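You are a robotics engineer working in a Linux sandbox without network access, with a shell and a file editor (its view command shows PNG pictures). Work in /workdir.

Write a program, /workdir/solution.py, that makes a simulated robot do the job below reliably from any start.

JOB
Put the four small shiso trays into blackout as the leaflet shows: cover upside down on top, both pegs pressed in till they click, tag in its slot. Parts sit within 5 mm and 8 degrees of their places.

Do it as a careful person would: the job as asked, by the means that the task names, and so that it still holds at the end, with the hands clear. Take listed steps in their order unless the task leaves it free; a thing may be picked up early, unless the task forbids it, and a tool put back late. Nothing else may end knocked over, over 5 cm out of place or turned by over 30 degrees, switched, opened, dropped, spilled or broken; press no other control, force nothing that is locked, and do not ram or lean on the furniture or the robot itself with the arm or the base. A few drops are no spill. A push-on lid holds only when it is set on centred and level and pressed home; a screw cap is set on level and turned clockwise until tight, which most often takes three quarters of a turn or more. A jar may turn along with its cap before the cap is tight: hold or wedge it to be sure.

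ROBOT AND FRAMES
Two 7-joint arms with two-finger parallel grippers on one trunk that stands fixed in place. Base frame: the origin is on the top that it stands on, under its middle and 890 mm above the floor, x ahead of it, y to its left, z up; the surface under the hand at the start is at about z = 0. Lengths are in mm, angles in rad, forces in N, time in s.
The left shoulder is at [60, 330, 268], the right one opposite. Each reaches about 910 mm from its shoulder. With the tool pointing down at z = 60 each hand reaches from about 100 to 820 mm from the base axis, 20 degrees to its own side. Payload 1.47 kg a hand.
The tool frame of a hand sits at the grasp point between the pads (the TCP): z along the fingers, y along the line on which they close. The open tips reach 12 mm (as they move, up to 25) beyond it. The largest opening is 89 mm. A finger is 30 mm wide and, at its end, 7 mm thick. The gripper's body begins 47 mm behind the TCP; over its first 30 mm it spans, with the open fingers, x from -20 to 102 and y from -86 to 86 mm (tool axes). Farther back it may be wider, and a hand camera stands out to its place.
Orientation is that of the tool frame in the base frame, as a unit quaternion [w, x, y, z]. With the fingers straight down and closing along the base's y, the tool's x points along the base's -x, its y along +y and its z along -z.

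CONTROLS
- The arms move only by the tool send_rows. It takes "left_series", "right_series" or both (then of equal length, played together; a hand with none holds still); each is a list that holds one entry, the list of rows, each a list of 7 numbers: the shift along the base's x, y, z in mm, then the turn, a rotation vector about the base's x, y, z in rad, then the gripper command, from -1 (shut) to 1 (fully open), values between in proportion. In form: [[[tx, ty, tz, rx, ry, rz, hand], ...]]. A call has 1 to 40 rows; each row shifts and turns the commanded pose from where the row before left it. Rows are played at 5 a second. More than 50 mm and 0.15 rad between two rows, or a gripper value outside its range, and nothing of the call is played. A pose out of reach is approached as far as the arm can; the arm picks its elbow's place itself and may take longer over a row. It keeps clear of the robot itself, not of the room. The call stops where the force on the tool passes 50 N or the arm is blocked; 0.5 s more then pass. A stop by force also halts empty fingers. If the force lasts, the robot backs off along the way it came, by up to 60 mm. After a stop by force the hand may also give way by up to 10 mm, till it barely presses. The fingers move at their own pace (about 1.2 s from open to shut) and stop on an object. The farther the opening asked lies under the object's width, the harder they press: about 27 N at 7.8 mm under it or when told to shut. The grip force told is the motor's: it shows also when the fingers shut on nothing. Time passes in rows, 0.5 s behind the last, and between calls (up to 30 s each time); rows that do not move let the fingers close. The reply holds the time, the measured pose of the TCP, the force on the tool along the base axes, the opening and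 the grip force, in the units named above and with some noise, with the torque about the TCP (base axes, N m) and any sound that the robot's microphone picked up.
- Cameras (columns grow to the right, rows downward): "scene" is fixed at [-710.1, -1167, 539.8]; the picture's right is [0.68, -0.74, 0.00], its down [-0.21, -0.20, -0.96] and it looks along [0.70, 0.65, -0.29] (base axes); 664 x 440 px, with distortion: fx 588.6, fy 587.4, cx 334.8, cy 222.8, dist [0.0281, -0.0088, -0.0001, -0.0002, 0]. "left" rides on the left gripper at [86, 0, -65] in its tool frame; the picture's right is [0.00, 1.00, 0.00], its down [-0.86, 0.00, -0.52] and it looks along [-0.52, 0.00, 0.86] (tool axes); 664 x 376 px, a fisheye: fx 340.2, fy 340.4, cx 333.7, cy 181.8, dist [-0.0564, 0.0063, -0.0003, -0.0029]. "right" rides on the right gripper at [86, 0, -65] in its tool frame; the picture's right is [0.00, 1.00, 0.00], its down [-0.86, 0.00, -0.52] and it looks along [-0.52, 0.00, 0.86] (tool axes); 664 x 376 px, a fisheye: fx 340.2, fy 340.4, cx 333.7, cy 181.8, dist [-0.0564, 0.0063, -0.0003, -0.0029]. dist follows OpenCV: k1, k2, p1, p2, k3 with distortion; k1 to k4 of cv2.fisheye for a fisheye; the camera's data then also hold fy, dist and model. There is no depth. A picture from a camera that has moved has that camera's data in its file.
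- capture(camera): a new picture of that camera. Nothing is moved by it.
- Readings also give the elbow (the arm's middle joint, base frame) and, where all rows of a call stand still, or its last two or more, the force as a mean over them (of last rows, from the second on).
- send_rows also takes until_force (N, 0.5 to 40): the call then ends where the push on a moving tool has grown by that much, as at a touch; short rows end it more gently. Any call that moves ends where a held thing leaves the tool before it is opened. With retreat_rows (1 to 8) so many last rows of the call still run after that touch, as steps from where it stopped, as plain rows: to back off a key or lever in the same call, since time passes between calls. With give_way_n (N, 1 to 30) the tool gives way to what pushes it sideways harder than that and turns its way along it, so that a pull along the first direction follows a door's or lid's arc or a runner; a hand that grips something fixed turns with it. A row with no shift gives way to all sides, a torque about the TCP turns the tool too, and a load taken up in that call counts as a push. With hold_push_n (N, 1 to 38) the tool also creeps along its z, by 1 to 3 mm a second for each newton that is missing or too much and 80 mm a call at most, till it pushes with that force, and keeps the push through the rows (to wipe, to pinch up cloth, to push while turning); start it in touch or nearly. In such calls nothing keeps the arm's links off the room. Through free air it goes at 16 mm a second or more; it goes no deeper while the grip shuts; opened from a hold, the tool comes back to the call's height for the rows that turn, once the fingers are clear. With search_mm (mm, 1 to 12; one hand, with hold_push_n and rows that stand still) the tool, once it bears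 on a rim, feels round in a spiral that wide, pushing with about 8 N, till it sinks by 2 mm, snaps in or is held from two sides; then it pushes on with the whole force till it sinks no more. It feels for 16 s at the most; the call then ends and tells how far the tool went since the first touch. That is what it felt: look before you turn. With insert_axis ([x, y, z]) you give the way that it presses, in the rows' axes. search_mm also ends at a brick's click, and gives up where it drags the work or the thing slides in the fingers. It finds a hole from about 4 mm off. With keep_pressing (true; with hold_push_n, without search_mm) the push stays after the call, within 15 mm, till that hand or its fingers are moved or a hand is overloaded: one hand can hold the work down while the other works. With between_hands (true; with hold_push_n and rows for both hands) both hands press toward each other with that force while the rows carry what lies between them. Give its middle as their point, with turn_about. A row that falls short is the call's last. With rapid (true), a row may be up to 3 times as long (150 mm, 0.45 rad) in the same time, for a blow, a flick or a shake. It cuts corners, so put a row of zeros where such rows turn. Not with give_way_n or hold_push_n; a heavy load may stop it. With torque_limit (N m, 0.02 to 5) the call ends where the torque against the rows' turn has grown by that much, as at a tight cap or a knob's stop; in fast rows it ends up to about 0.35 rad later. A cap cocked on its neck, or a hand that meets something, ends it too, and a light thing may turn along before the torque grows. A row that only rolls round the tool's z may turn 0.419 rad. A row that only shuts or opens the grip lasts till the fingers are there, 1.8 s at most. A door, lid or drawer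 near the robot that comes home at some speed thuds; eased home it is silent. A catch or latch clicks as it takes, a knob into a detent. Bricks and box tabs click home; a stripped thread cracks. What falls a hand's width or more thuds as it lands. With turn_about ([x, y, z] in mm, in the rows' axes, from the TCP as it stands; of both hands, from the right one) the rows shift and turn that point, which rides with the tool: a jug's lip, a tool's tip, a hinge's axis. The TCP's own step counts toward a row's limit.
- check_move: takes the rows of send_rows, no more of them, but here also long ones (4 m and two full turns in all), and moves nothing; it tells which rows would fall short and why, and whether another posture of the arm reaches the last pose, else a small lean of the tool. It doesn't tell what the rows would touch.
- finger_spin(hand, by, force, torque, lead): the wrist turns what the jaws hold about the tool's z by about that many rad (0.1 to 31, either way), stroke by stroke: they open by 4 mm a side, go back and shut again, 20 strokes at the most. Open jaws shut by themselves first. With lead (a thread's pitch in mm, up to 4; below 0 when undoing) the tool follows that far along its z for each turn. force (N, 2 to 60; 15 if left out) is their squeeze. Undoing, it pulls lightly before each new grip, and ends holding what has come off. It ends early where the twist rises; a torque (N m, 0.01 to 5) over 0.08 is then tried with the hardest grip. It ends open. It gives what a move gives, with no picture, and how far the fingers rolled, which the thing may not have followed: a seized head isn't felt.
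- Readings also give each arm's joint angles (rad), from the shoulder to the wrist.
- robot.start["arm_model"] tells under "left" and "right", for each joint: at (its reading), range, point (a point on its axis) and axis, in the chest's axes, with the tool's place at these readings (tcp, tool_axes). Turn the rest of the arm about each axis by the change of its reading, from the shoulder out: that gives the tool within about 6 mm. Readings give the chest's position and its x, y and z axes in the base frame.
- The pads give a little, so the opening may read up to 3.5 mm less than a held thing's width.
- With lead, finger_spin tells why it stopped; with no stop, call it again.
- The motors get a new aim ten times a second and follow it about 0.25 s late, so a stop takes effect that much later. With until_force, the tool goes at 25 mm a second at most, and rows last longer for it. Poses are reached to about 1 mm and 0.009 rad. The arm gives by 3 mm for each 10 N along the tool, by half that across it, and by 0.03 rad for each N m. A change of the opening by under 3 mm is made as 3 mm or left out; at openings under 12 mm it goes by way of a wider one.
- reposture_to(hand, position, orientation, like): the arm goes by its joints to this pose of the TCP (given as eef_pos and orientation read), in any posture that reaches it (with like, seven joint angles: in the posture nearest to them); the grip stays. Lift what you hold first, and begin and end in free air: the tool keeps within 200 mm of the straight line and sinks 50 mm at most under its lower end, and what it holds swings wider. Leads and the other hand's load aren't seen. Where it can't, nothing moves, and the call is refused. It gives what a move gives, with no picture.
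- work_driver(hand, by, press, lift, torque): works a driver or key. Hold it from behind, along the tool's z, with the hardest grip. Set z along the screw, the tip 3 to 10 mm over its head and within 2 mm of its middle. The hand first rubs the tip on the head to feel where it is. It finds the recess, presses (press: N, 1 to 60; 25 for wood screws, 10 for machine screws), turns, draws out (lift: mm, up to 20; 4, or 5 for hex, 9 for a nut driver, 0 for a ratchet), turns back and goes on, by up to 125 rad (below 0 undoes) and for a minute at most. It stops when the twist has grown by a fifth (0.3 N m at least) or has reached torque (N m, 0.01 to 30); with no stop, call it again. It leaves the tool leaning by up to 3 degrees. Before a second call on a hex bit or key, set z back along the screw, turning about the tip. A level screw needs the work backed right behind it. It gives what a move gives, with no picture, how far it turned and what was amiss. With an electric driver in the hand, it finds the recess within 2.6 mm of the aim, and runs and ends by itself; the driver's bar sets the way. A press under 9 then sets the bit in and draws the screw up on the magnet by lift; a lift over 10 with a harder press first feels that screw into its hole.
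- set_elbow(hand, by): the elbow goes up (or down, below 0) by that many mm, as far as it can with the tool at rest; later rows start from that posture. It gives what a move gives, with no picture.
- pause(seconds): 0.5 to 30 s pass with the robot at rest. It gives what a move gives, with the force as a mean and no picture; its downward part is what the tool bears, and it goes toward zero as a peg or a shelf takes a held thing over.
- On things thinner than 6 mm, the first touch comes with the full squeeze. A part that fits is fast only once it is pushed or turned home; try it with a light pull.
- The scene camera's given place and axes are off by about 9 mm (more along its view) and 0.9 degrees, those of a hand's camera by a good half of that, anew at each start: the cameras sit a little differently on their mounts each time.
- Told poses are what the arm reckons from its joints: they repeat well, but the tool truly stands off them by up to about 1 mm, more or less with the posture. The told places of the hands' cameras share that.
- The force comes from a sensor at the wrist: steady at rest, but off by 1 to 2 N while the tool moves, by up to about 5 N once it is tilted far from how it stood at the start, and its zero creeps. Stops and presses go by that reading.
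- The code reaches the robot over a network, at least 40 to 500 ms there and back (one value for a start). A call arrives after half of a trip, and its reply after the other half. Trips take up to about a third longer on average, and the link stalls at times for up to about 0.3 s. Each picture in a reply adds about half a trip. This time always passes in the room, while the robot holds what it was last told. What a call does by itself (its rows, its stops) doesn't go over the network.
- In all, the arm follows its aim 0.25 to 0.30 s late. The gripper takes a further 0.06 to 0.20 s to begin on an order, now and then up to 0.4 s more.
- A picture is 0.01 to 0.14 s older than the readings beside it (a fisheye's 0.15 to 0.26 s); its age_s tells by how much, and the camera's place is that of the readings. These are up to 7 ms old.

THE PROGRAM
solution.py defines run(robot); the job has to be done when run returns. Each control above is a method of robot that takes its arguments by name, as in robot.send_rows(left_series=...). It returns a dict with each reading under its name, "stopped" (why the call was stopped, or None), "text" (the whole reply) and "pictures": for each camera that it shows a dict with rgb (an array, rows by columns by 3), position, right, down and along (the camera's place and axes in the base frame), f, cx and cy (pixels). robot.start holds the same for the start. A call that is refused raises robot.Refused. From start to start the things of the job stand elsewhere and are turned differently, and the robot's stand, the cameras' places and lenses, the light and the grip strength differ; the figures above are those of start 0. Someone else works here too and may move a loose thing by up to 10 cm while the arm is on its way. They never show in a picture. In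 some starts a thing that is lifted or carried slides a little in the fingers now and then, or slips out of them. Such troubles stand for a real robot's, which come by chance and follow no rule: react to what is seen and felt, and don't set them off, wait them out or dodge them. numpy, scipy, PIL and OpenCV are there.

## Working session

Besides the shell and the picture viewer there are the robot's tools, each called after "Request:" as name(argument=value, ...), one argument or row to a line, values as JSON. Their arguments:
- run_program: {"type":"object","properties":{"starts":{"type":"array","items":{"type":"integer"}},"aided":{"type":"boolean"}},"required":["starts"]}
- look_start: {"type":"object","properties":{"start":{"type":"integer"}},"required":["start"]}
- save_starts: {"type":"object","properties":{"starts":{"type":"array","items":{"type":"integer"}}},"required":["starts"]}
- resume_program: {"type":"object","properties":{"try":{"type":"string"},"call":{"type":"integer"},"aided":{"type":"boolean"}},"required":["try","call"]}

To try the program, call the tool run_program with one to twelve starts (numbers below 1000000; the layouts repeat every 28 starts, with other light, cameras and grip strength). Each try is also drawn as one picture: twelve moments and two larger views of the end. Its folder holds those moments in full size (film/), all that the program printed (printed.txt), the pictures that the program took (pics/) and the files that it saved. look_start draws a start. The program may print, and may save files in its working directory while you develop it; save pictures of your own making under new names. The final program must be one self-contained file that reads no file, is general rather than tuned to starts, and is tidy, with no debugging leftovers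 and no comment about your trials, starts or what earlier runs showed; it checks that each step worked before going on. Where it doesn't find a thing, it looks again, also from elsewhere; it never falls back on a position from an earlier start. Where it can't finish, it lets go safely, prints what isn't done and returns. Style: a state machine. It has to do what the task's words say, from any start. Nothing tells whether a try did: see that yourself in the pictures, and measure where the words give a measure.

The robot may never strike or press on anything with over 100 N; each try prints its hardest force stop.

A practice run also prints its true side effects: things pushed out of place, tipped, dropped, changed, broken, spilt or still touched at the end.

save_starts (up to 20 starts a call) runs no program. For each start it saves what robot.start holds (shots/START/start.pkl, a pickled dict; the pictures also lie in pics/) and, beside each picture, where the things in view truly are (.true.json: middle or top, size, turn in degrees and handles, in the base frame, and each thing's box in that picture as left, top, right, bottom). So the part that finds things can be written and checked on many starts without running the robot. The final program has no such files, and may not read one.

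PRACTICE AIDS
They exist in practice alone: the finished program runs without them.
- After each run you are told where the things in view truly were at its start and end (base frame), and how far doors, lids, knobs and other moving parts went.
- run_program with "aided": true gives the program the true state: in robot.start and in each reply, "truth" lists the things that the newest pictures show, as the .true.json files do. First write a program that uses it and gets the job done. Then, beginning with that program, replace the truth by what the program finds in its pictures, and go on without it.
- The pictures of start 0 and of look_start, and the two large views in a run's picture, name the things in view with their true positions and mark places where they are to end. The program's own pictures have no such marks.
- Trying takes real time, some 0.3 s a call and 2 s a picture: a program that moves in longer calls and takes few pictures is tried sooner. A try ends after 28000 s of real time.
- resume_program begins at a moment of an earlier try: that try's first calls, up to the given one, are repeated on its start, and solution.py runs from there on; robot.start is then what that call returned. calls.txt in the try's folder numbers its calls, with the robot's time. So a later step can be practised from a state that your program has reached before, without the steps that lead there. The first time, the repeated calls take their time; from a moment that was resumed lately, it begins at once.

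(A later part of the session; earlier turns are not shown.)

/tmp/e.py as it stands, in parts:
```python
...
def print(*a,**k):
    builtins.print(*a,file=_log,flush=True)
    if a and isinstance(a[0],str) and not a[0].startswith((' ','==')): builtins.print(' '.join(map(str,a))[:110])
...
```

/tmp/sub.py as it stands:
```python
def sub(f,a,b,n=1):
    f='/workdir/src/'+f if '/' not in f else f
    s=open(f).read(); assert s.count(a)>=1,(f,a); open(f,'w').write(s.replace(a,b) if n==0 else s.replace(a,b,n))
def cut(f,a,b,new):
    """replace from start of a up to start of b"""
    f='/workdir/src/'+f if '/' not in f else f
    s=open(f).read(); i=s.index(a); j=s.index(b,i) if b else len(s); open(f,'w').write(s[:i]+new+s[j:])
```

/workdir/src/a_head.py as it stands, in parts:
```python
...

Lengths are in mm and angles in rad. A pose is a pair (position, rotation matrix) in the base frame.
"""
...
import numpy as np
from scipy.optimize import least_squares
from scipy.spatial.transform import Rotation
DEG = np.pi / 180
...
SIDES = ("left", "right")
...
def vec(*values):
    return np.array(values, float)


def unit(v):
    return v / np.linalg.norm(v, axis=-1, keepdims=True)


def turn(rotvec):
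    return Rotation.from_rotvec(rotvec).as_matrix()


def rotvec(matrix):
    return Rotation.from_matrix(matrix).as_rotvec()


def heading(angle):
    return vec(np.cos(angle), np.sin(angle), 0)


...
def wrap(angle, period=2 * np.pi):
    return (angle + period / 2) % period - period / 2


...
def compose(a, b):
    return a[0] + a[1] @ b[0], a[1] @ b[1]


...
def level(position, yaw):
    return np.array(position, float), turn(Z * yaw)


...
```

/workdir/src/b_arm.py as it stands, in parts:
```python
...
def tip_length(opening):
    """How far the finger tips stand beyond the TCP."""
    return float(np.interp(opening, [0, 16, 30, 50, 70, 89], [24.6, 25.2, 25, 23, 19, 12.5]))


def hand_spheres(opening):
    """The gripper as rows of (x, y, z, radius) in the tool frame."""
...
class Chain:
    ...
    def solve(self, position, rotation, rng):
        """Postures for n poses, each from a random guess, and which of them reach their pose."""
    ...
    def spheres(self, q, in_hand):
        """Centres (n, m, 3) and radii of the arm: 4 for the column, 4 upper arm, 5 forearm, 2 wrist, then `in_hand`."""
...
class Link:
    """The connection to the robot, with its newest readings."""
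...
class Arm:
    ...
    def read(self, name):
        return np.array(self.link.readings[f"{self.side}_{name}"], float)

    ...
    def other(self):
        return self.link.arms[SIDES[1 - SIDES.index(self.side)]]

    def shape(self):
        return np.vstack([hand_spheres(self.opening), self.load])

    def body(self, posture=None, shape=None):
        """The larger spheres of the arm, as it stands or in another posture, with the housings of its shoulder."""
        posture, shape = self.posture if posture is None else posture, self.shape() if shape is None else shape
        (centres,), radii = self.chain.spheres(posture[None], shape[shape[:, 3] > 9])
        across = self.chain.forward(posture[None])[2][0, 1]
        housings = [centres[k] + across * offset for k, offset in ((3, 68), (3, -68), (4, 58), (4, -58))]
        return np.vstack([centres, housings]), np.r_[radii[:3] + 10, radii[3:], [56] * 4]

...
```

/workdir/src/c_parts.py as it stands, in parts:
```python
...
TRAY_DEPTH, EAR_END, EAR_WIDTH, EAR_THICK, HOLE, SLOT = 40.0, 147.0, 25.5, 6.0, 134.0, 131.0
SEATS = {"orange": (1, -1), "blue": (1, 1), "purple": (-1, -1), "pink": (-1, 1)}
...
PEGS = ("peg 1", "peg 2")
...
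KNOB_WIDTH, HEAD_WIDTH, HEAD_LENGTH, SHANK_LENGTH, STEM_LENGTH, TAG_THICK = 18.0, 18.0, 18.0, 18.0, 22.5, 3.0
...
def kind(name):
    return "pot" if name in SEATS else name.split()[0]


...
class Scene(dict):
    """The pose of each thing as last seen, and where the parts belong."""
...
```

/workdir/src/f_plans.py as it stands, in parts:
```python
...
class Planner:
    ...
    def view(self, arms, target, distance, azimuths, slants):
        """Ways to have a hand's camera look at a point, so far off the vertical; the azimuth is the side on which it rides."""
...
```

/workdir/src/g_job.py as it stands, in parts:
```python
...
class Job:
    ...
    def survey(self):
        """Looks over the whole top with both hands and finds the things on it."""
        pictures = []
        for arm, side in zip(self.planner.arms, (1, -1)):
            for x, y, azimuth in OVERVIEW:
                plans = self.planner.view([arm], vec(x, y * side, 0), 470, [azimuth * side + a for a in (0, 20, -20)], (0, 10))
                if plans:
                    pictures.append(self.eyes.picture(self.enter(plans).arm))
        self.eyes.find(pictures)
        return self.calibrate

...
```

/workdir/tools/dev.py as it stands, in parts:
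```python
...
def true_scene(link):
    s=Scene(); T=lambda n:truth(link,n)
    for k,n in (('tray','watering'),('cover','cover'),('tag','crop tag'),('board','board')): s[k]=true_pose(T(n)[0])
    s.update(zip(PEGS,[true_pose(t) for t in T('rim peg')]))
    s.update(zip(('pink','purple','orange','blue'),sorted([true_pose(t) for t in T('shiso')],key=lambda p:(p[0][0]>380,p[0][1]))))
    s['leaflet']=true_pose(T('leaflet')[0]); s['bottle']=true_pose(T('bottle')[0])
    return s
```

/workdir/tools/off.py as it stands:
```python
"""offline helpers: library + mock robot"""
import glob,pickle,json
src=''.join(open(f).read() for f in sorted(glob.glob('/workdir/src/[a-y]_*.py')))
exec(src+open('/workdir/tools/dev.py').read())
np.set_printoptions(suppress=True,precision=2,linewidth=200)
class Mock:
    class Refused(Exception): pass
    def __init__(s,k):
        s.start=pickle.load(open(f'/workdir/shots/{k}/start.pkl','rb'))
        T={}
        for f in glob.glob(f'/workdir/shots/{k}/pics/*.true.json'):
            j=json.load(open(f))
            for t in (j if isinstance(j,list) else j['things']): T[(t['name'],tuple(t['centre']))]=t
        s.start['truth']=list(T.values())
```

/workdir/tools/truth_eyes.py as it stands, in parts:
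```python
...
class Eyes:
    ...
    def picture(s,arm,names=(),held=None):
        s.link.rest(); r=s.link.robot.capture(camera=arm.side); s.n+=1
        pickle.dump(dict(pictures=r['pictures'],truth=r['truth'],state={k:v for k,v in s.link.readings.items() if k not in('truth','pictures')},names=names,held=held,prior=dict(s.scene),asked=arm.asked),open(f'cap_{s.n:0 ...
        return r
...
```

View /workdir/view/a.png

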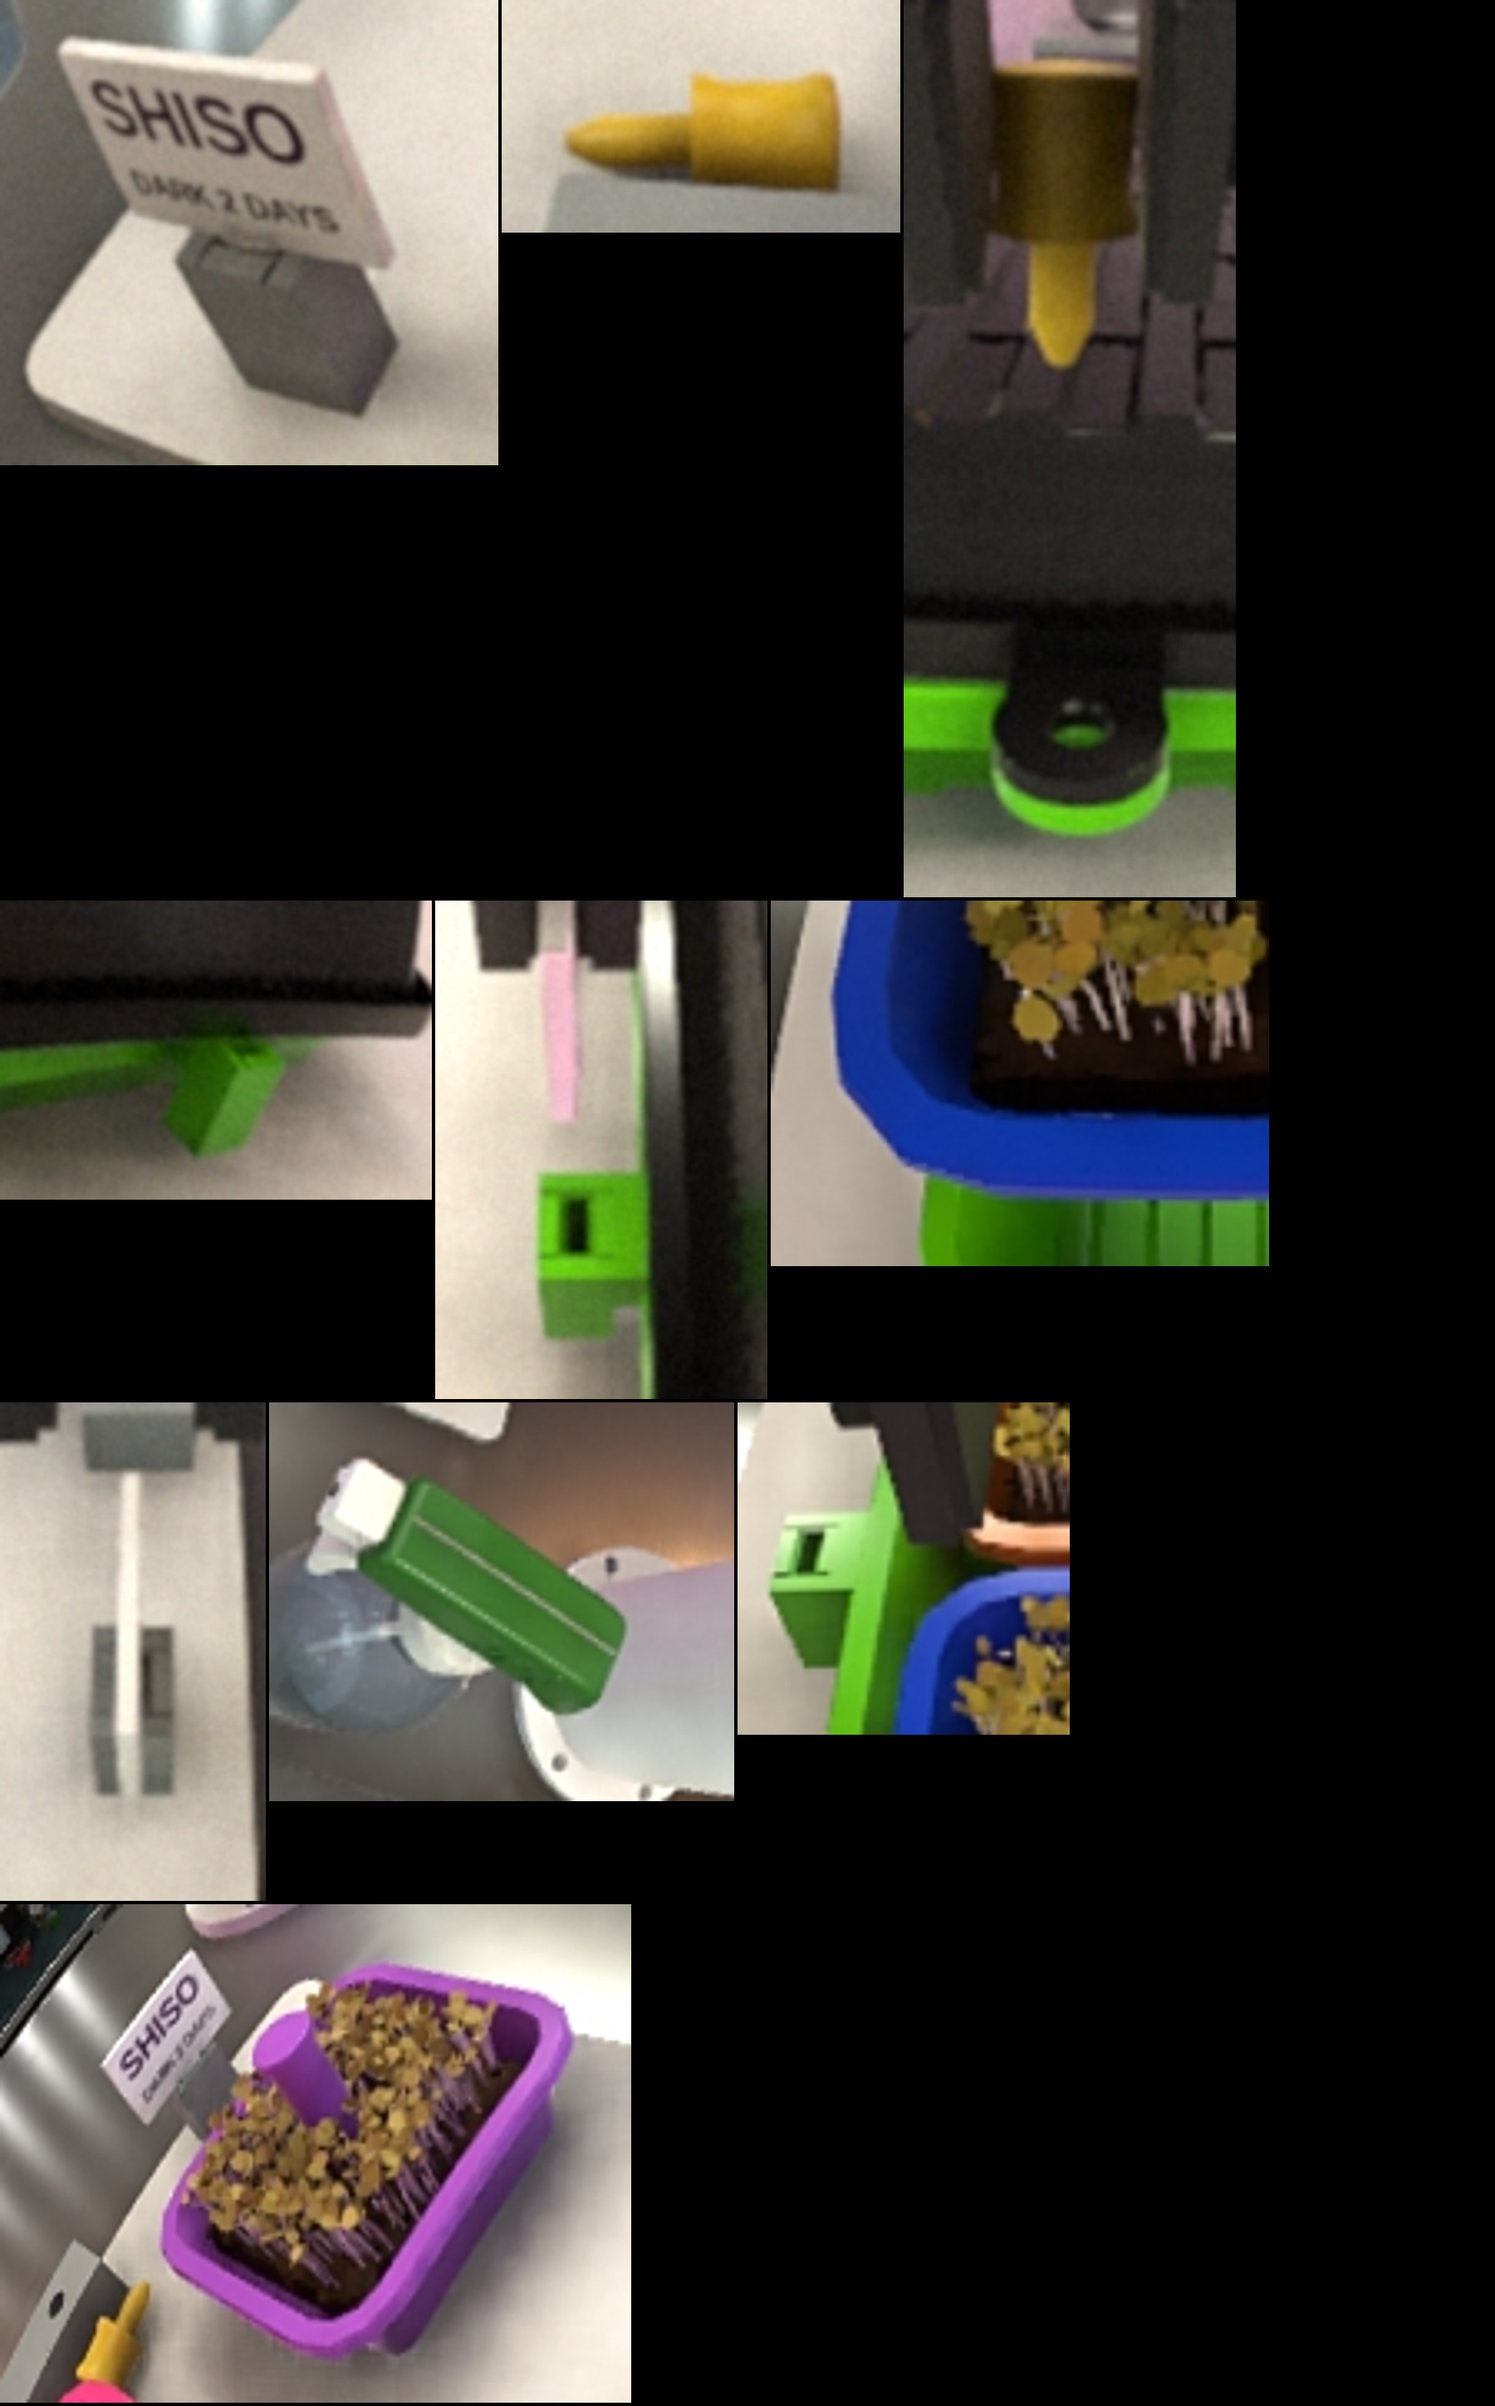

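```bash
cd /workdir && sed -i 's/^from scipy.optimize import least_squares$/from scipy.spatial import ConvexHull/' src/a_head.py && cat > src/d_shapes.py <<'E'


# ---------------------------------------------------------------- how the things look

HUES = {"green": (97, 22), "orange": (24, 9), "yellow": (42, 9), "blue": (225, 18), "purple": (285, 20), "pink": (338, 15), "moss": (108, 25)}


def ramp(value, zero, one):
    return np.clip((value - zero) / (one - zero), 0, 1)


def likeness(colour, rgb):
    """How much pixels (rows, columns, 3; from 0 to 1) look like a colour."""
    hue, saturation, value = cv2.split(cv2.cvtColor(rgb, cv2.COLOR_RGB2HSV))
    if colour in HUES:
        middle, width = HUES[colour]
        return ramp(np.abs(wrap(hue - middle, 360)), 1.8 * width, width) * ramp(saturation, 0.2, 0.5) * ramp(value, 0.06, 0.14)
    light = np.log(rgb @ np.float32([0.3, 0.5, 0.2]) + 0.04)
    if colour == "black":
        return np.maximum(-0.8 - light, 0)
    if colour == "grey":
        return -2.5 * light * ramp(saturation, 0.5, 0.3)
    return ramp(light, -1.3, -0.3) * ramp(saturation, 0.5, 0.3) * 1.5


class Solid:
    """A convex piece of a thing. Its outline is sought in its colour; one without a colour only hides others."""

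    def __init__(self, colour, *corners):
        corners = np.vstack(corners)
        hull = ConvexHull(corners)
        face, k = np.nonzero(hull.neighbors > np.arange(len(hull.neighbors))[:, None])
        self.colour, self.middle = colour, corners.mean(0)
        self.radius = np.linalg.norm(corners - self.middle, axis=1).max()
        self.planes = np.unique(hull.equations.round(6), axis=0)
        self.sides = hull.equations[[face, hull.neighbors[face, k]]]
        self.ends = corners[[hull.simplices[face, (k + 1) % 3], hull.simplices[face, (k + 2) % 3]]]

    def outline(self, eye, spacing):
        """Points on the outline as seen from `eye`, so many rad apart, and the outward normals there."""
        facing = self.sides @ np.r_[eye, 1] > 0
        a, b = self.ends[:, facing[0] != facing[1]]
        across = np.cross(unit(a - eye), unit(b - eye))
        lengths = np.linalg.norm(across, axis=1)
        total = np.r_[0, np.cumsum(lengths)]
        at = np.arange(spacing / 2, total[-1], max(spacing, total[-1] / 200))
        k = np.searchsorted(total, at) - 1
        points, normals = a[k] + (b - a)[k] * ((at - total[k]) / lengths[k])[:, None], across[k] / lengths[k, None]
        return points, normals * np.sign(((points - self.middle) * normals).sum(1, keepdims=True))

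    def depths(self, eye, rays):
        """How far unit rays from `eye` go till they meet the piece."""
        depths, offset = np.full(len(rays), np.inf), self.middle - eye
        near = np.flatnonzero(np.maximum(rays @ offset, 0) ** 2 >= offset @ offset - self.radius ** 2)
        if len(near):
            rate = rays[near] @ self.planes[:, :3].T
            at = -(self.planes @ np.r_[eye, 1]) / np.where(rate == 0, 1e-12, rate)
            first, last = np.where(rate < 0, at, -np.inf).max(1), np.where(rate < 0, np.inf, at).min(1)
            depths[near] = np.where((first < last) & (first > 0), first, np.inf)
        return depths


def ring(half, radius, z, centre=(0, 0), steps=4):
    """Corners of a level rectangle with these half sides, rounded in so many steps."""
    return np.array([heading((quarter + k / steps) * 90 * DEG) * radius + [*centre + vec(*signs) * (np.array(half) - radius), z]
                     for quarter, signs in enumerate([(1, 1), (-1, 1), (-1, -1), (1, -1)]) for k in range(steps + 1)])


def disc(radius, z, centre=(0, 0)):
    return ring(radius, radius, z, centre, 5)


def block(xs, ys, zs):
    return np.array(list(itertools.product(xs, ys, zs)), float)


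G = dict(t0=119.0, t1=120.0, tr=18.0, ts=12.0, tb0=107.0, tb1=103.0, tbr=14.0, er=12.75, ey=134.0, en=11.0, et=6.0, e0=0.0, sx=138.0, sy=10.0, sz=24.0, s0=0.0,
         p0=52.5, p1=53.5, pr=14.0, pz=37.0, ps=30.0, pb0=46.0, pb1=43.0, pbr=9.0, k0=9.0, k1=8.0, kz=63.0,
         h=8.5, sh=3.5, tip=1.2, tz=12.0, rx=-138.0, ry=285.0, rw=12.0, rl=50.0, rz=21.0, hx=-138.0, hy=400.0, hw=7.0, hl=10.0, hz=26.0, bw=160.0, bl=460.0,
         lw=210.0, lh=282.0, ll=20.0, m0=-40.0, m1=40.0, mw=13.0, mz=205.0)


def shapes(t0, t1, tr, ts, tb0, tb1, tbr, er, ey, en, et, e0, sx, sy, sz, s0, p0, p1, pr, pz, ps, pb0, pb1, pbr, k0, k1, kz, h, sh, tip, tz,
           rx, ry, rw, rl, rz, hx, hy, hw, hl, hz, bw, bl, lw, lh, ll, m0, m1, mw, mz):
    def shell(colour):
        return [Solid(colour, ring(t0, tr - t1 + t0, 0), ring(t1, tr, -ts)), Solid(None, ring(tb0, tbr, -ts), ring(tb1, tbr, -TRAY_DEPTH)),
                *[Solid(colour, disc(er, e0, (0, y * ey)), disc(er, -et, (0, y * ey)), block((-en, en), [y * 119], (e0, -et))) for y in (1, -1)]]

    def pot(colour):
        return [Solid(colour, ring(p0, pr - p1 + p0, pz, steps=3), ring(p1, pr, ps, steps=3)), Solid(None, ring(pb0, pbr, ps), ring(pb1, pbr, 0)),
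                Solid(colour, disc(k0, kz), disc(k1, 42))]

    peg = [Solid("yellow", disc(h, 0), disc(h, HEAD_LENGTH)), Solid("yellow", disc(sh, 0), disc(sh, -tz), disc(tip, -SHANK_LENGTH))]
    return {"tray": shell("green") + [Solid("green", block((124, sx), (-sy, sy), (s0, -sz))), Solid(None, block((119, 124), (-sy, sy), (s0, -12)))],
            "cover": shell("black"), **{colour: pot(colour) for colour in SEATS}, **dict.fromkeys(PEGS, peg),
            "tag": [Solid("white", block((-1.5, 1.5), (-23, 23), (23, 50))), Solid("white", block((-1.5, 1.5), (-6, 6), (0, 23)))],
            "board": [Solid("white", ring((bw, bl), 14, 0), ring((bw, bl), 14, -1)), Solid("grey", block((rx - rw, rx + rw), (ry - rl, ry + rl), (0, rz))),
                      Solid("grey", block((hx - hw, hx + hw), (hy - hl, hy + hl), (0, hz)))],
            "leaflet": [Solid("white", block((0, 1), (-lw, lw), (0, lh)) @ turn(Y * ll * DEG).T)],
            "bottle": [Solid("moss", block((m0, m1), (-mw, mw), (mz, 229)))]}


SHAPES = shapes(**G)
E
cat > src/e_eyes.py <<'E'


# ---------------------------------------------------------------- seeing

Edges = collections.namedtuple("Edges", "points normals offsets strengths")


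class View:
    """A picture of a hand's camera; `mounts` holds for each hand how its camera sits off the place told."""

    def __init__(self, picture, arm, mounts):
        self.picture, self.side, self.mounts, self.f = picture, arm.side, mounts, picture["f"]
        self.rgb = picture["rgb"].astype(np.float32) / 255
        self.told = vec(*picture["position"]), np.column_stack([picture[axis] for axis in ("right", "down", "along")])
        self.clear = self.mask_robot(arm)

    @property
    def pose(self):
        return compose(self.told, self.mounts[self.side])

    def project(self, points):
        (eye, axes), lens = self.pose, self.picture
        x, y, z = np.moveaxis((points - eye) @ axes, -1, 0)
        aside = np.hypot(x, y) + 1e-9
        angle = np.minimum(np.arctan2(aside, z), 1.3)
        bent = angle * np.polyval([*lens["dist"][3::-1], 1], angle * angle) / aside
        return np.stack([lens["f"] * x * bent + lens["cx"], lens["fy"] * y * bent + lens["cy"]], -1).astype(np.float32)

    def sample(self, image, points):
        """Values of an image at points (rows, columns, 3) of the room."""
        return cv2.remap(image, self.project(points), None, cv2.INTER_LINEAR)

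    def blot(self, mask, spheres):
        eye, axes = self.pose
        local = (spheres[:, :3] - eye) @ axes
        for centre, radius, pixel in zip(local, spheres[:, 3], self.project(spheres[:, :3])):
            distance = np.linalg.norm(centre)
            if distance > 1.5 * radius and centre[2] > 0.3 * distance:
                cv2.circle(mask, pixel.round().astype(int).tolist(), int(self.f * np.arcsin(radius / distance)), 0, -1)

    def mask_robot(self, arm):
        """1 where the picture shows neither the robot nor the dark rim of the lens."""
        mask = np.zeros(self.rgb.shape[:2], np.float32)
        cv2.circle(mask, (int(self.picture["cx"]), int(self.picture["cy"])), int(self.f * 0.99), 1, -1)
        mask[[0, -1]] = mask[:, [0, -1]] = 0
        self.blot(mask, np.column_stack(arm.other.body(shape=hand_spheres(arm.other.opening))))
        self.blot(mask, np.column_stack(arm.body())[:10])
        gap, tip, (position, axes) = arm.opening / 2, tip_length(arm.opening), arm.pose
        for s in (1, -1):
            for finger in (block((-15.5, 15.5), (s * (gap - 0.5), s * (gap + 8)), (tip + 0.5, tip - 12)),
                           block((-15.5, 15.5), (s * (gap - 0.5), s * (gap + 14)), (tip - 10, tip - 42)),
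                           block((-14, 14), (s * (gap - 0.5), s * (gap + 26)), (tip - 38, tip - 70))):
                cv2.fillConvexPoly(mask, cv2.convexHull(self.project(finger @ axes.T + position).round().astype(np.int32)), 0)
        return mask

    def depths(self, scene, names, points):
        """How far the rays toward points go till they meet one of the named things."""
        eye = self.pose[0]
        rays, depths = unit(points - eye), np.full(len(points), np.inf)
        for name in names:
            position, axes = scene[name]
            for solid in SHAPES.get(name, ()):
                depths = np.minimum(depths, solid.depths((eye - position) @ axes, rays @ axes))
        return depths

    def outline(self, scene, name):
        """The outline of a thing as far as it should show: points, their steps of one pixel outward, and the piece of each."""
        eye, (position, axes) = self.pose[0], scene[name]
        found = [(*solid.outline((eye - position) @ axes, 2.5 / self.f), k) for k, solid in enumerate(SHAPES[name]) if solid.colour]
        points, normals = (np.vstack([part[j] for part in found]) @ axes.T for j in (0, 1))
        points, pieces = points + position, np.concatenate([np.full(len(part[0]), part[2]) for part in found])
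        distances = np.linalg.norm(points - eye, axis=1)
        steps = normals * distances[:, None] / self.f
        shows = self.sample(self.clear, points[:, None] + steps[:, None] * vec(-3, 3)[:, None]).min(1) > 0.99
        others = [other for other in scene if other != name]
        for offset in (-1.5, 2):
            shows[shows] = self.depths(scene, others, (points + steps * offset)[shows]) > distances[shows] - 1.5
        for k, solid in enumerate(SHAPES[name]):
            depths = solid.depths((eye - position) @ axes, unit(points + steps * 2 - eye) @ axes)
            shows &= (pieces == k) | (depths > distances + BACKDROP.get((kind(name), k), np.inf) * (pieces > k) - 1.5) | np.isinf(depths)
        return points[shows], steps[shows], pieces[shows]

    def edges(self, scene, name, reach):
        """For each point of the outline, the best fitting edge within `reach` pixels: how far out it lies and how clear it is."""
        points, steps, pieces = self.outline(scene, name)
        offsets, strengths = np.zeros((2, len(points)))
        along = np.arange(-reach - 4, reach + 4.1, 0.5)
        for k in np.unique(pieces):
            rows = np.flatnonzero(pieces == k)
            profile = self.sample(self.rgb, points[rows, None] + steps[rows, None] * along[:, None])
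            inside = cv2.blur(likeness(SHAPES[name][k].colour, profile), (5, 1))
            fall = np.minimum(inside[:, 5:-11] - inside[:, 11:-5], 1)
            contrast = np.linalg.norm(profile[:, 7:-9] - profile[:, 9:-7], axis=2)
            fitness = fall * contrast / (contrast + 0.1) * (1 - 0.4 * (along[8:-8] / reach) ** 2)
            best = fitness.argmax(1)
            window = profile[np.arange(len(rows))[:, None], best[:, None] + np.arange(3, 14)]
            swing = window[:, 1:3].mean(1) - window[:, 8:10].mean(1)
            slope = np.maximum(np.einsum("nkc,nc->nk", window[:, :-2] - window[:, 2:], swing), 0) ** 2
            offsets[rows] = along[best + 8] + slope @ np.arange(-2, 2.1, 0.5) / (slope.sum(1) + 1e-12)
            strengths[rows] = ramp(fall[np.arange(len(rows)), best], 0.12, 0.45)
        return Edges(points, steps, offsets, strengths)


BACKDROP = {("pot", 0): 0, ("pot", 1): 0, ("board", 0): 0}
E
cat > tools/vis.py <<'E'
"""offline vision helpers"""
import os; os.environ['OMP_NUM_THREADS']='1'
exec(open('/workdir/tools/off.py').read())
from PIL import Image, ImageDraw
_mock={}
def load(run,n):
    c=pickle.load(open(f'/workdir/runs/{run}/cap_{n:03d}.pkl','rb'))
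    k=int(run.split('start')[1])%28
    link=Link(_mock.setdefault(k,Mock(k))); link.readings=c['state']
    side,p=list(c['pictures'].items())[0]; arm=link.arms[side]; arm.asked=c['asked']
    return c,p,arm
def fresh(): return {s:level([0,0,0],0) for s in SIDES}
def truth_scene(run):
    return true_scene(type('L',(),dict(readings=Mock(int(run.split('start')[1])%28).start)))
def overlay(view,scene,names,scale=2,reach=3,mask=True,text=''):
    img=view.rgb.copy()
    if mask: img=img*(0.75+0.25*view.clear[...,None])+(1-view.clear[...,None])*vec(0.0,0.12,0.2)
    im=Image.fromarray((img*255).clip(0,255).astype(np.uint8)).resize((int(664*scale),int(376*scale)),Image.BICUBIC); d=ImageDraw.Draw(im)
    for n in names:
        if n not in scene or n not in SHAPES: continue
        e=view.edges(scene,n,reach)
        if not len(e.points): continue
        for p,o,s in zip((view.project(e.points)+.5)*scale,e.offsets,e.strengths):
            d.rectangle([p[0]-.6,p[1]-.6,p[0]+.6,p[1]+.6],fill=(0,255,255) if s>.5 and abs(o)<1.2 else (255,0,0) if s>.5 else (120,0,255))
    im=im.rotate(180); ImageDraw.Draw(im).text((3,3),text,fill=(255,255,0)); return im
def montage(ims,cols,out):
    w=max(i.width for i in ims);h=max(i.height for i in ims)
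    W=Image.new('RGB',(w*cols,h*((len(ims)+cols-1)//cols)))
    for i,im in enumerate(ims): W.paste(im,(w*(i%cols),h*(i//cols)))
    W.save(out)
RUNS=[f'033_start{k}' for k in range(6)]+[f'036_start{k}' for k in (6,7,9,10,12,14,15)]
E
cat > /tmp/v1.py <<'E'
exec(open('/workdir/tools/vis.py').read())
run='036_start0'; sc=truth_scene(run); m=fresh(); ims=[]
for n in (3,5,10,12):
    c,p,arm=load(run,n); v=View(p,arm,m); t=time.time(); ims.append(overlay(v,sc,sc,1.4,8)); print(time.time()-t)
montage(ims,2,'/workdir/view/a.png')
E
python3 /tmp/v1.py
```

```text
0.04218006134033203
0.03074336051940918
0.03250861167907715
0.02689194679260254<string>:895: RuntimeWarning: invalid value encountered in multiply
```

View /workdir/view/a.png

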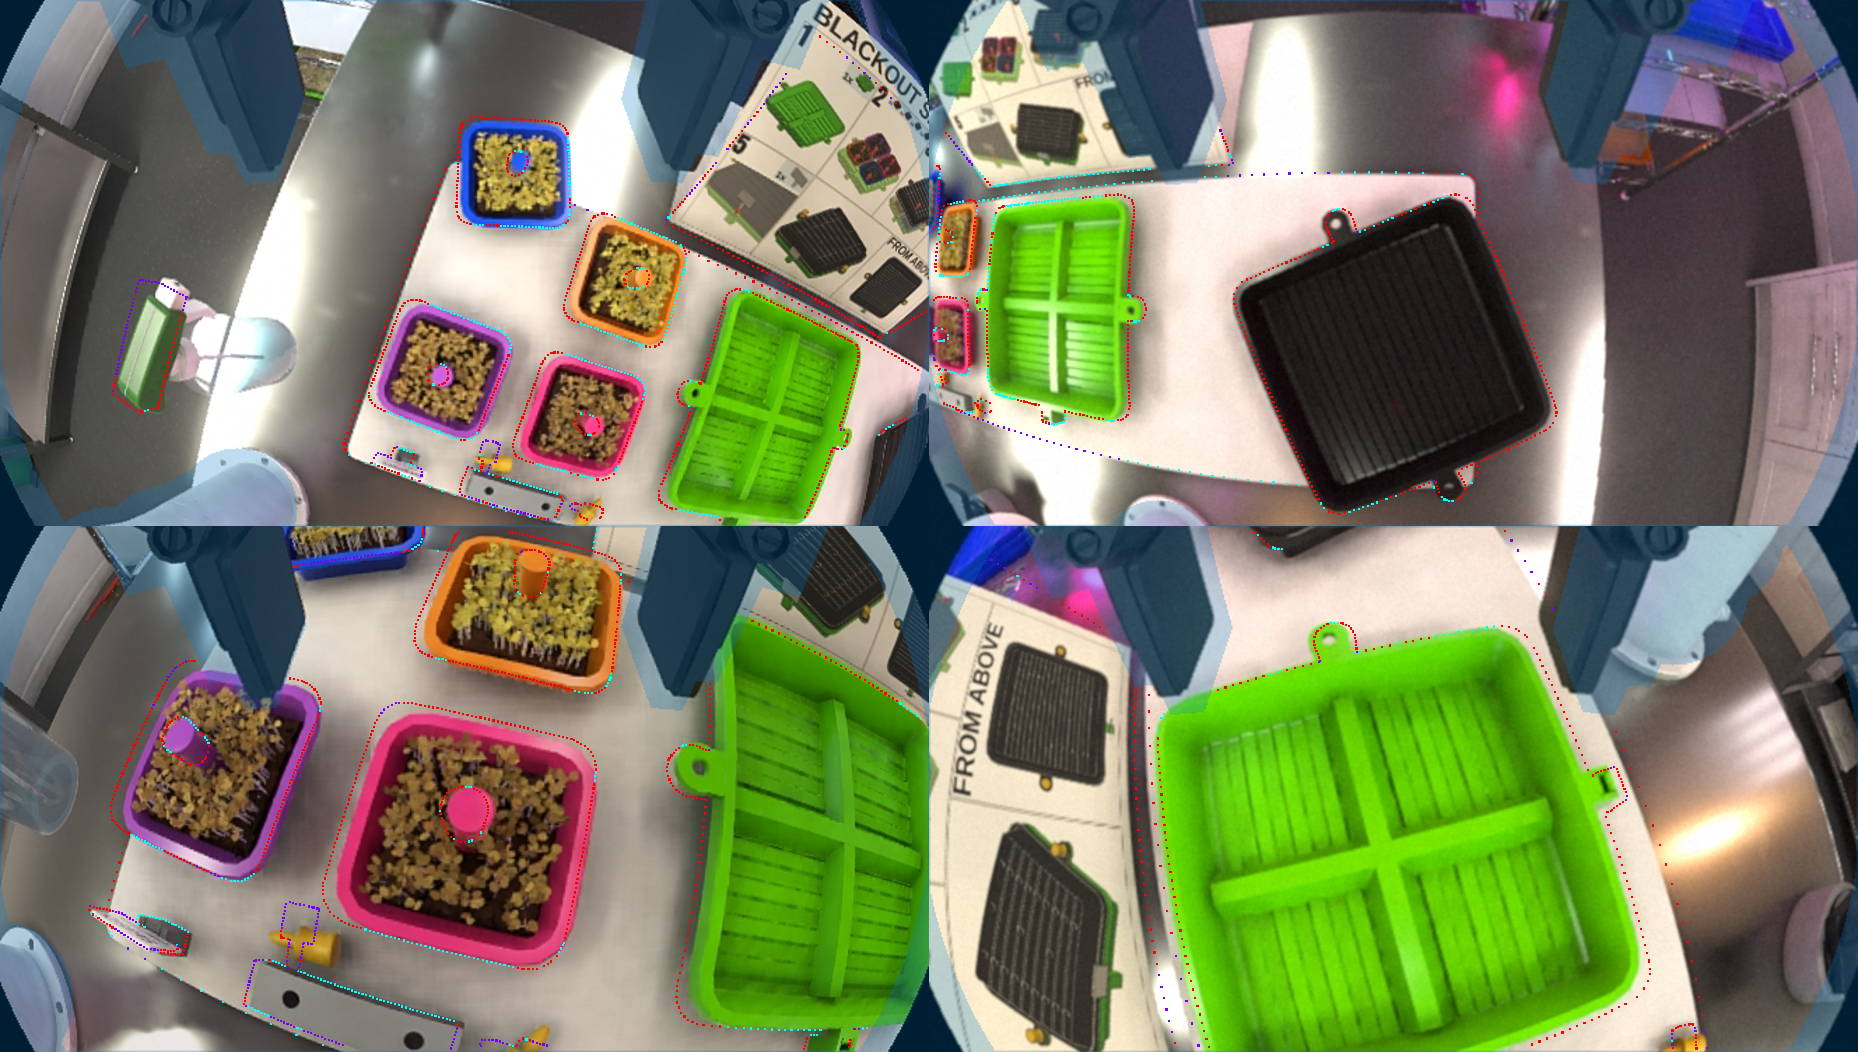

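```bash
cd /workdir && cat /tmp/sub.py; python3 - <<'E'
exec(open('/tmp/sub.py').read())
f='/workdir/src/d_shapes.py'
sub(f,'''    """A convex piece of a thing. Its outline is sought in its colour; one without a colour only hides others."""

    def __init__(self, colour, *corners):''','''    """A convex piece of a thing. Its outline is sought in its colour; one without a colour only hides others.

    A piece that `stands_out` shows also in front of the thing's other pieces."""

    def __init__(self, colour, *corners, stands_out=False):''')
sub(f,"self.colour, self.middle = colour, corners.mean(0)","self.colour, self.stands_out, self.middle = colour, stands_out, corners.mean(0)")
sub(f,"disc(k0, kz), disc(k1, 42))]","disc(k0, kz), disc(k1, 42), stands_out=True)]")
sub(f,"(0, rz))),","(0, rz)), stands_out=True),")
sub(f,"(0, hz)))],","(0, hz)), stands_out=True)],")
sub(f,"p0=52.5, p1=53.5, pr=14.0, pz=37.0, ps=30.0","p0=50.5, p1=51.5, pr=14.0, pz=35.0, ps=28.0")
f='/workdir/src/e_eyes.py'
cut(f,"        for k, solid in enumerate(SHAPES[name]):\n            depths","        return points[shows]",'''        limits = np.where(np.array([solid.stands_out for solid in SHAPES[name]])[pieces], distances - 1.5, np.inf)
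        for k, solid in enumerate(SHAPES[name]):
            shows &= (pieces == k) | (solid.depths((eye - position) @ axes, unit(points + steps * 2 - eye) @ axes) >= limits)
''')
sub(f,'''block((-14, 14), (s * (gap - 0.5), s * (gap + 26)), (tip - 38, tip - 70))''','''block((-14, 14), (s * (gap + 2), s * (gap + 22)), (tip - 38, tip - 62))''')
sub(f,'''BACKDROP = {("pot", 0): 0, ("pot", 1): 0, ("board", 0): 0}
''','''def nudged(pose, twist):
    return pose[0] + twist[:3], turn(twist[3:]) @ pose[1]


def twist_to(pose, goal):
    return np.r_[goal[0] - pose[0], rotvec(goal[1] @ pose[1].T)]


def stiffness(shifts, turns, axes=np.eye(3)):
    """How firmly a pose is known, from its spread along (mm) and about (degrees) the axes."""
    return np.kron(np.diag([1, 0]), axes / np.square(shifts) @ axes.T) + np.kron(np.diag([0, 1]), axes / np.square(vec(*turns) * DEG) @ axes.T)


MOUNT_STIFFNESS = stiffness((4, 4, 4), (0.7, 0.7, 0.7))
EDGE_NOISE = 1.2


def adjust(scene, views, beliefs, reaches, calibrate=False):
    """Moves things till their outlines fit the edges in the views. `beliefs` gives a pose and its stiffness for each of them.

    With `calibrate`, the cameras' mounts are fitted too."""
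    mounts = views[0].mounts if calibrate else {}
    poses, beliefs = collections.ChainMap(scene, mounts), beliefs | dict.fromkeys(mounts, (level([0, 0, 0], 0), MOUNT_STIFFNESS))
    columns = {name: slice(6 * k, 6 * k + 6) for k, name in enumerate(beliefs)}
    firmness = block_diag(*(firm for _, firm in beliefs.values()))
    for reach in reaches:
        rates, offsets, strengths = [], [], []
        for view, name in itertools.product(views, beliefs.keys() & scene.keys()):
            edges, (eye, _), told = view.edges(scene, name, reach), view.pose, view.told[1]
            normals = edges.steps / (edges.steps ** 2).sum(1, keepdims=True)
            rate = np.zeros((len(normals), len(firmness)))
            rate[:, columns[name]] = np.hstack([normals, np.cross(edges.points - scene[name][0], normals)])
            if calibrate:
                rate[:, columns[view.side]] = -np.hstack([normals @ told, np.cross(edges.points - eye, normals) @ told])
            rates.append(rate), offsets.append(edges.offsets), strengths.append(edges.strengths)
        rates, offsets, strengths = np.vstack(rates), np.concatenate(offsets), np.concatenate(strengths)
        pull = firmness @ np.concatenate([twist_to(poses[name], pose) for name, (pose, _) in beliefs.items()])
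        twists = np.zeros(len(pull))
        for scale in np.geomspace(reach, 0.5 + reach / 12, 5):
            weighted = rates.T * strengths / (1 + ((offsets - rates @ twists) / scale) ** 2) ** 2 / EDGE_NOISE ** 2
            twists = np.linalg.solve(weighted @ rates + firmness, weighted @ offsets + pull)
        for name in beliefs:
            (mounts if name in mounts else scene)[name] = nudged(poses[name], twists[columns[name]])
''')
sub(f,'"points normals offsets strengths"','"points steps offsets strengths"')
sub('/workdir/src/a_head.py',"from scipy.spatial import ConvexHull","from scipy.linalg import block_diag\nfrom scipy.spatial import ConvexHull")
E
cat > /tmp/v2.py <<'E'
exec(open('/workdir/tools/vis.py').read())
import sys
out={}
for run in RUNS[int(sys.argv[1])::2]:
    sc=truth_scene(run); tr=Scene(sc); m=fresh()
    views=[View(*load(run,n)[1:],m) for n in range(1,15)]
    # colours by best support
    pots=[sc[c] for c in SEATS]
    for c in SEATS:
        def s(p): return sum(v.edges(Scene({c:p}),c,8).strengths.sum() for v in views[:8])
        sc[c]=tr[c]=max(pots,key=s)
    t=time.time()
    B={n:(sc[n],stiffness((5,5,.3),(.2,.2,3))) for n in ('tray',*SEATS,'cover','board')}
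    for n in SEATS:
        q=np.abs((sc[n][0]-sc['board'][0])@sc['board'][1])[:2]-[160,460]
        if -20<q.max()<60: B[n]=(sc[n],stiffness((5,5,5),(5,5,3)))
    adjust(sc,views,B,(10,6,3,2),True)
    print(run,round(time.time()-t,1),*[np.r_[m[s][0],rotvec(m[s][1])/DEG] for s in SIDES])
    print('   ',*[f"{n[:3]}{np.round(sc[n][0]-tr[n][0],1)}" for n in B])
    pickle.dump((dict(sc),m,B),open(f'/tmp/fit_{run}.pkl','wb'))
E
python3 /tmp/v2.py 0 > /tmp/o0 & python3 /tmp/v2.py 1 > /tmp/o1; wait; cat /tmp/o0 /tmp/o1
```

```text
def sub(f,a,b,n=1):
    f='/workdir/src/'+f if '/' not in f else f
    s=open(f).read(); assert s.count(a)>=1,(f,a); open(f,'w').write(s.replace(a,b) if n==0 else s.replace(a,b,n))
def cut(f,a,b,new):
    """replace from start of a up to start of b"""
    f='/workdir/src/'+f if '/' not in f else f
    s=open(f).read(); i=s.index(a); j=s.index(b,i) if b else len(s); open(f,'w').write(s[:i]+new+s[j:])
033_start0 0.7 [ 3.31 -1.37  0.66 -0.41  0.1   0.47] [-3.7  -2.74 -2.6  -0.44 -0.15  0.09]
    tra[-0.5 -0.1  0.3] ora[-0.9 -0.1 -0.5] blu[ 0.1  0.8 -1.1] pur[ 0.4  0.2 -0.4] pin[-0.2  1.   0.1] cov[ 0.3 -1.1 -0.2] boa[0.2 1.1 0.6]
033_start2 0.7 [-0.73  0.82  4.75  0.08 -0.05 -0.22] [-1.08  5.34 -3.81 -0.3   0.59 -0.18]
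    tra[-0.4 -1.3  0.2] ora[-1.3 -2.2 -0.2] blu[-5.4 -0.5 -1.7] pur[-1.1 -0.2 -0.1] pin[-0.3 -2.2 -0.2] cov[-0.  -1.4  0.2] boa[-0.  -0.4  0.2]
033_start4 0.7 [-4.68  4.14 -2.41  0.09  0.12 -0.22] [-3.66  0.35 -7.76  0.14  0.32  0.19]
    tra[ 0.5 -0.   0.3] ora[-1.1 -1.5 -0.4] blu[-6.3 -1.2  0.9] pur[-0.9 -1.2 -0. ] pin[ 0.2 -1.5 -0.1] cov[ 0.5 -0.1 -0. ] boa[ 0.1 -1.1  0.1]
036_start6 0.6 [  1.97   0.75 -13.06   0.41  -0.12   0.51] [ 1.22  3.4   0.12 -0.1   0.05 -0.2 ]
    tra[-1.8  0.8  0.3] ora[-0.3  0.8 -3.8] blu[-0.2  2.1 -2.9] pur[-0.3  1.7 -0.3] pin[-1.  -0.8 -0.4] cov[-1.9 -0.   0.3] boa[-1.4  1.3  0.1]
036_start9 0.7 [ 4.68  2.52 -1.6   0.23  0.13  0.49] [-2.51  1.97 -4.21 -0.05  0.72  0.6 ]
    tra[-0.8  0.1  0.3] ora[-1.7  0.1 -0.3] blu[-1.   0.2 -0.1] pur[ 0.1  0.1 -0.5] pin[-0.1  0.9  0.1] cov[-1.5 -0.2 -0.1] boa[-1.   0.9  0.5]
036_start12 0.6 [ 3.63 -1.38  5.65 -0.52 -0.11 -0.05] [-5.04  0.59 -6.33 -0.41 -0.13 -0.04]
    tra[1.1 1.2 0.3] ora[-0.2 -1.3 -0.2] blu[ 0.4 -3.4  0.8] pur[ 1.6 -1.4  0. ] pin[ 0.9 -1.2 -0.3] cov[ 1.  -0.3  0.2] boa[ 1.2 -0.6  0.1]
036_start15 0.6 [-3.79  4.87 -0.92 -0.32  0.38 -0.05] [ 1.94  5.47 -0.18  0.02  0.09  0.12]
    tra[-0.2 -0.3  0.3] ora[-0.9 -0.6 -0.4] blu[ 0.2 -1.  -0.3] pur[ 1.8 -0.9 -0.5] pin[ 1.1 -0.1  0.2] cov[-1.4  0.7  0.2] boa[-0.1 -0.4  0.3]
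033_start1 0.7 [-4.41  2.78 12.61 -0.78  0.05 -0.34] [-1.83  8.18  9.36 -0.11 -0.08  0.28]
    tra[-0.7 -0.2  0.4] ora[-0.7 -1.4 -0.4] blu[-0.3 -2.2  1.7] pur[ 1.6 -1.4 -0.6] pin[ 0.9 -0.4  0.2] cov[-2.5 -0.3  0. ] boa[-0.6 -0.9  0.4]
033_start3 0.7 [ 2.79  0.04  6.28  0.35 -0.03  0.27] [-7.26 -0.4   2.15  0.38 -0.39  0.05]
    tra[ 0.  -0.8  0.4] ora[-1.  -0.5 -0.2] blu[-1.3  0.7 -0.1] pur[-0.4 -0.7 -0.7] pin[-0.3  0.2  0. ] cov[ 0.1 -2.1 -0.1] boa[-0.2  0.1  0.6]
033_start5 0.7 [ 6.02  0.11  5.89 -0.33 -0.09 -0.19] [ 2.91 -0.91 -0.39 -0.33  0.5  -0.52]
    tra[1.7 1.3 0.4] ora[ 1.   0.2 -1.2] blu[ 0.  -1.   0.1] pur[ 0.4 -2.8 -0.5] pin[ 0.3 -0.9 -0. ] cov[ 3.   0.8 -0.2] boa[ 2.2 -1.1  0.2]
036_start7 0.6 [ 2.21 -0.68 -0.96  0.21  0.06  0.08] [ 1.32  5.1   5.48 -0.64  0.53  0.2 ]
    tra[-0.   1.1  0.2] ora[-0.   1.1 -0.2] blu[-0.1  2.   0.3] pur[ 1.8  0.7 -0. ] pin[ 1.4  0.7 -0.3] cov[-0.4  1.5  0.2] boa[0.9 1.5 0.2]
036_start10 0.7 [ 2.41 -1.97 -4.05  0.01  0.23  0.09] [-0.12 -1.18  5.47 -0.04 -0.02 -0.2 ]
    tra[-1.8 -0.2  0.2] ora[-1.4 -0.2 -0.5] blu[ 0.6 -5.9 -0.6] pur[ 0.2  0.5 -0.4] pin[0.1 1.  0.6] cov[-2.3 -1.  -0.1] boa[-1.2  1.2  0.1]
036_start14 0.6 [-1.05  3.18  4.3  -0.2  -0.08 -0.33] [  0.9    4.79 -11.77   0.11   0.35  -0.35]
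    tra[ 0.6 -1.6  0. ] ora[-1.2 -0.9 -0.5] blu[-1.7 -4.4 -1. ] pur[-0.8 -1.5 -0.4] pin[-0.6 -0.3  0.1] cov[ 0.7 -3.  -0. ] boa[ 0.1 -0.5  0.7]
```

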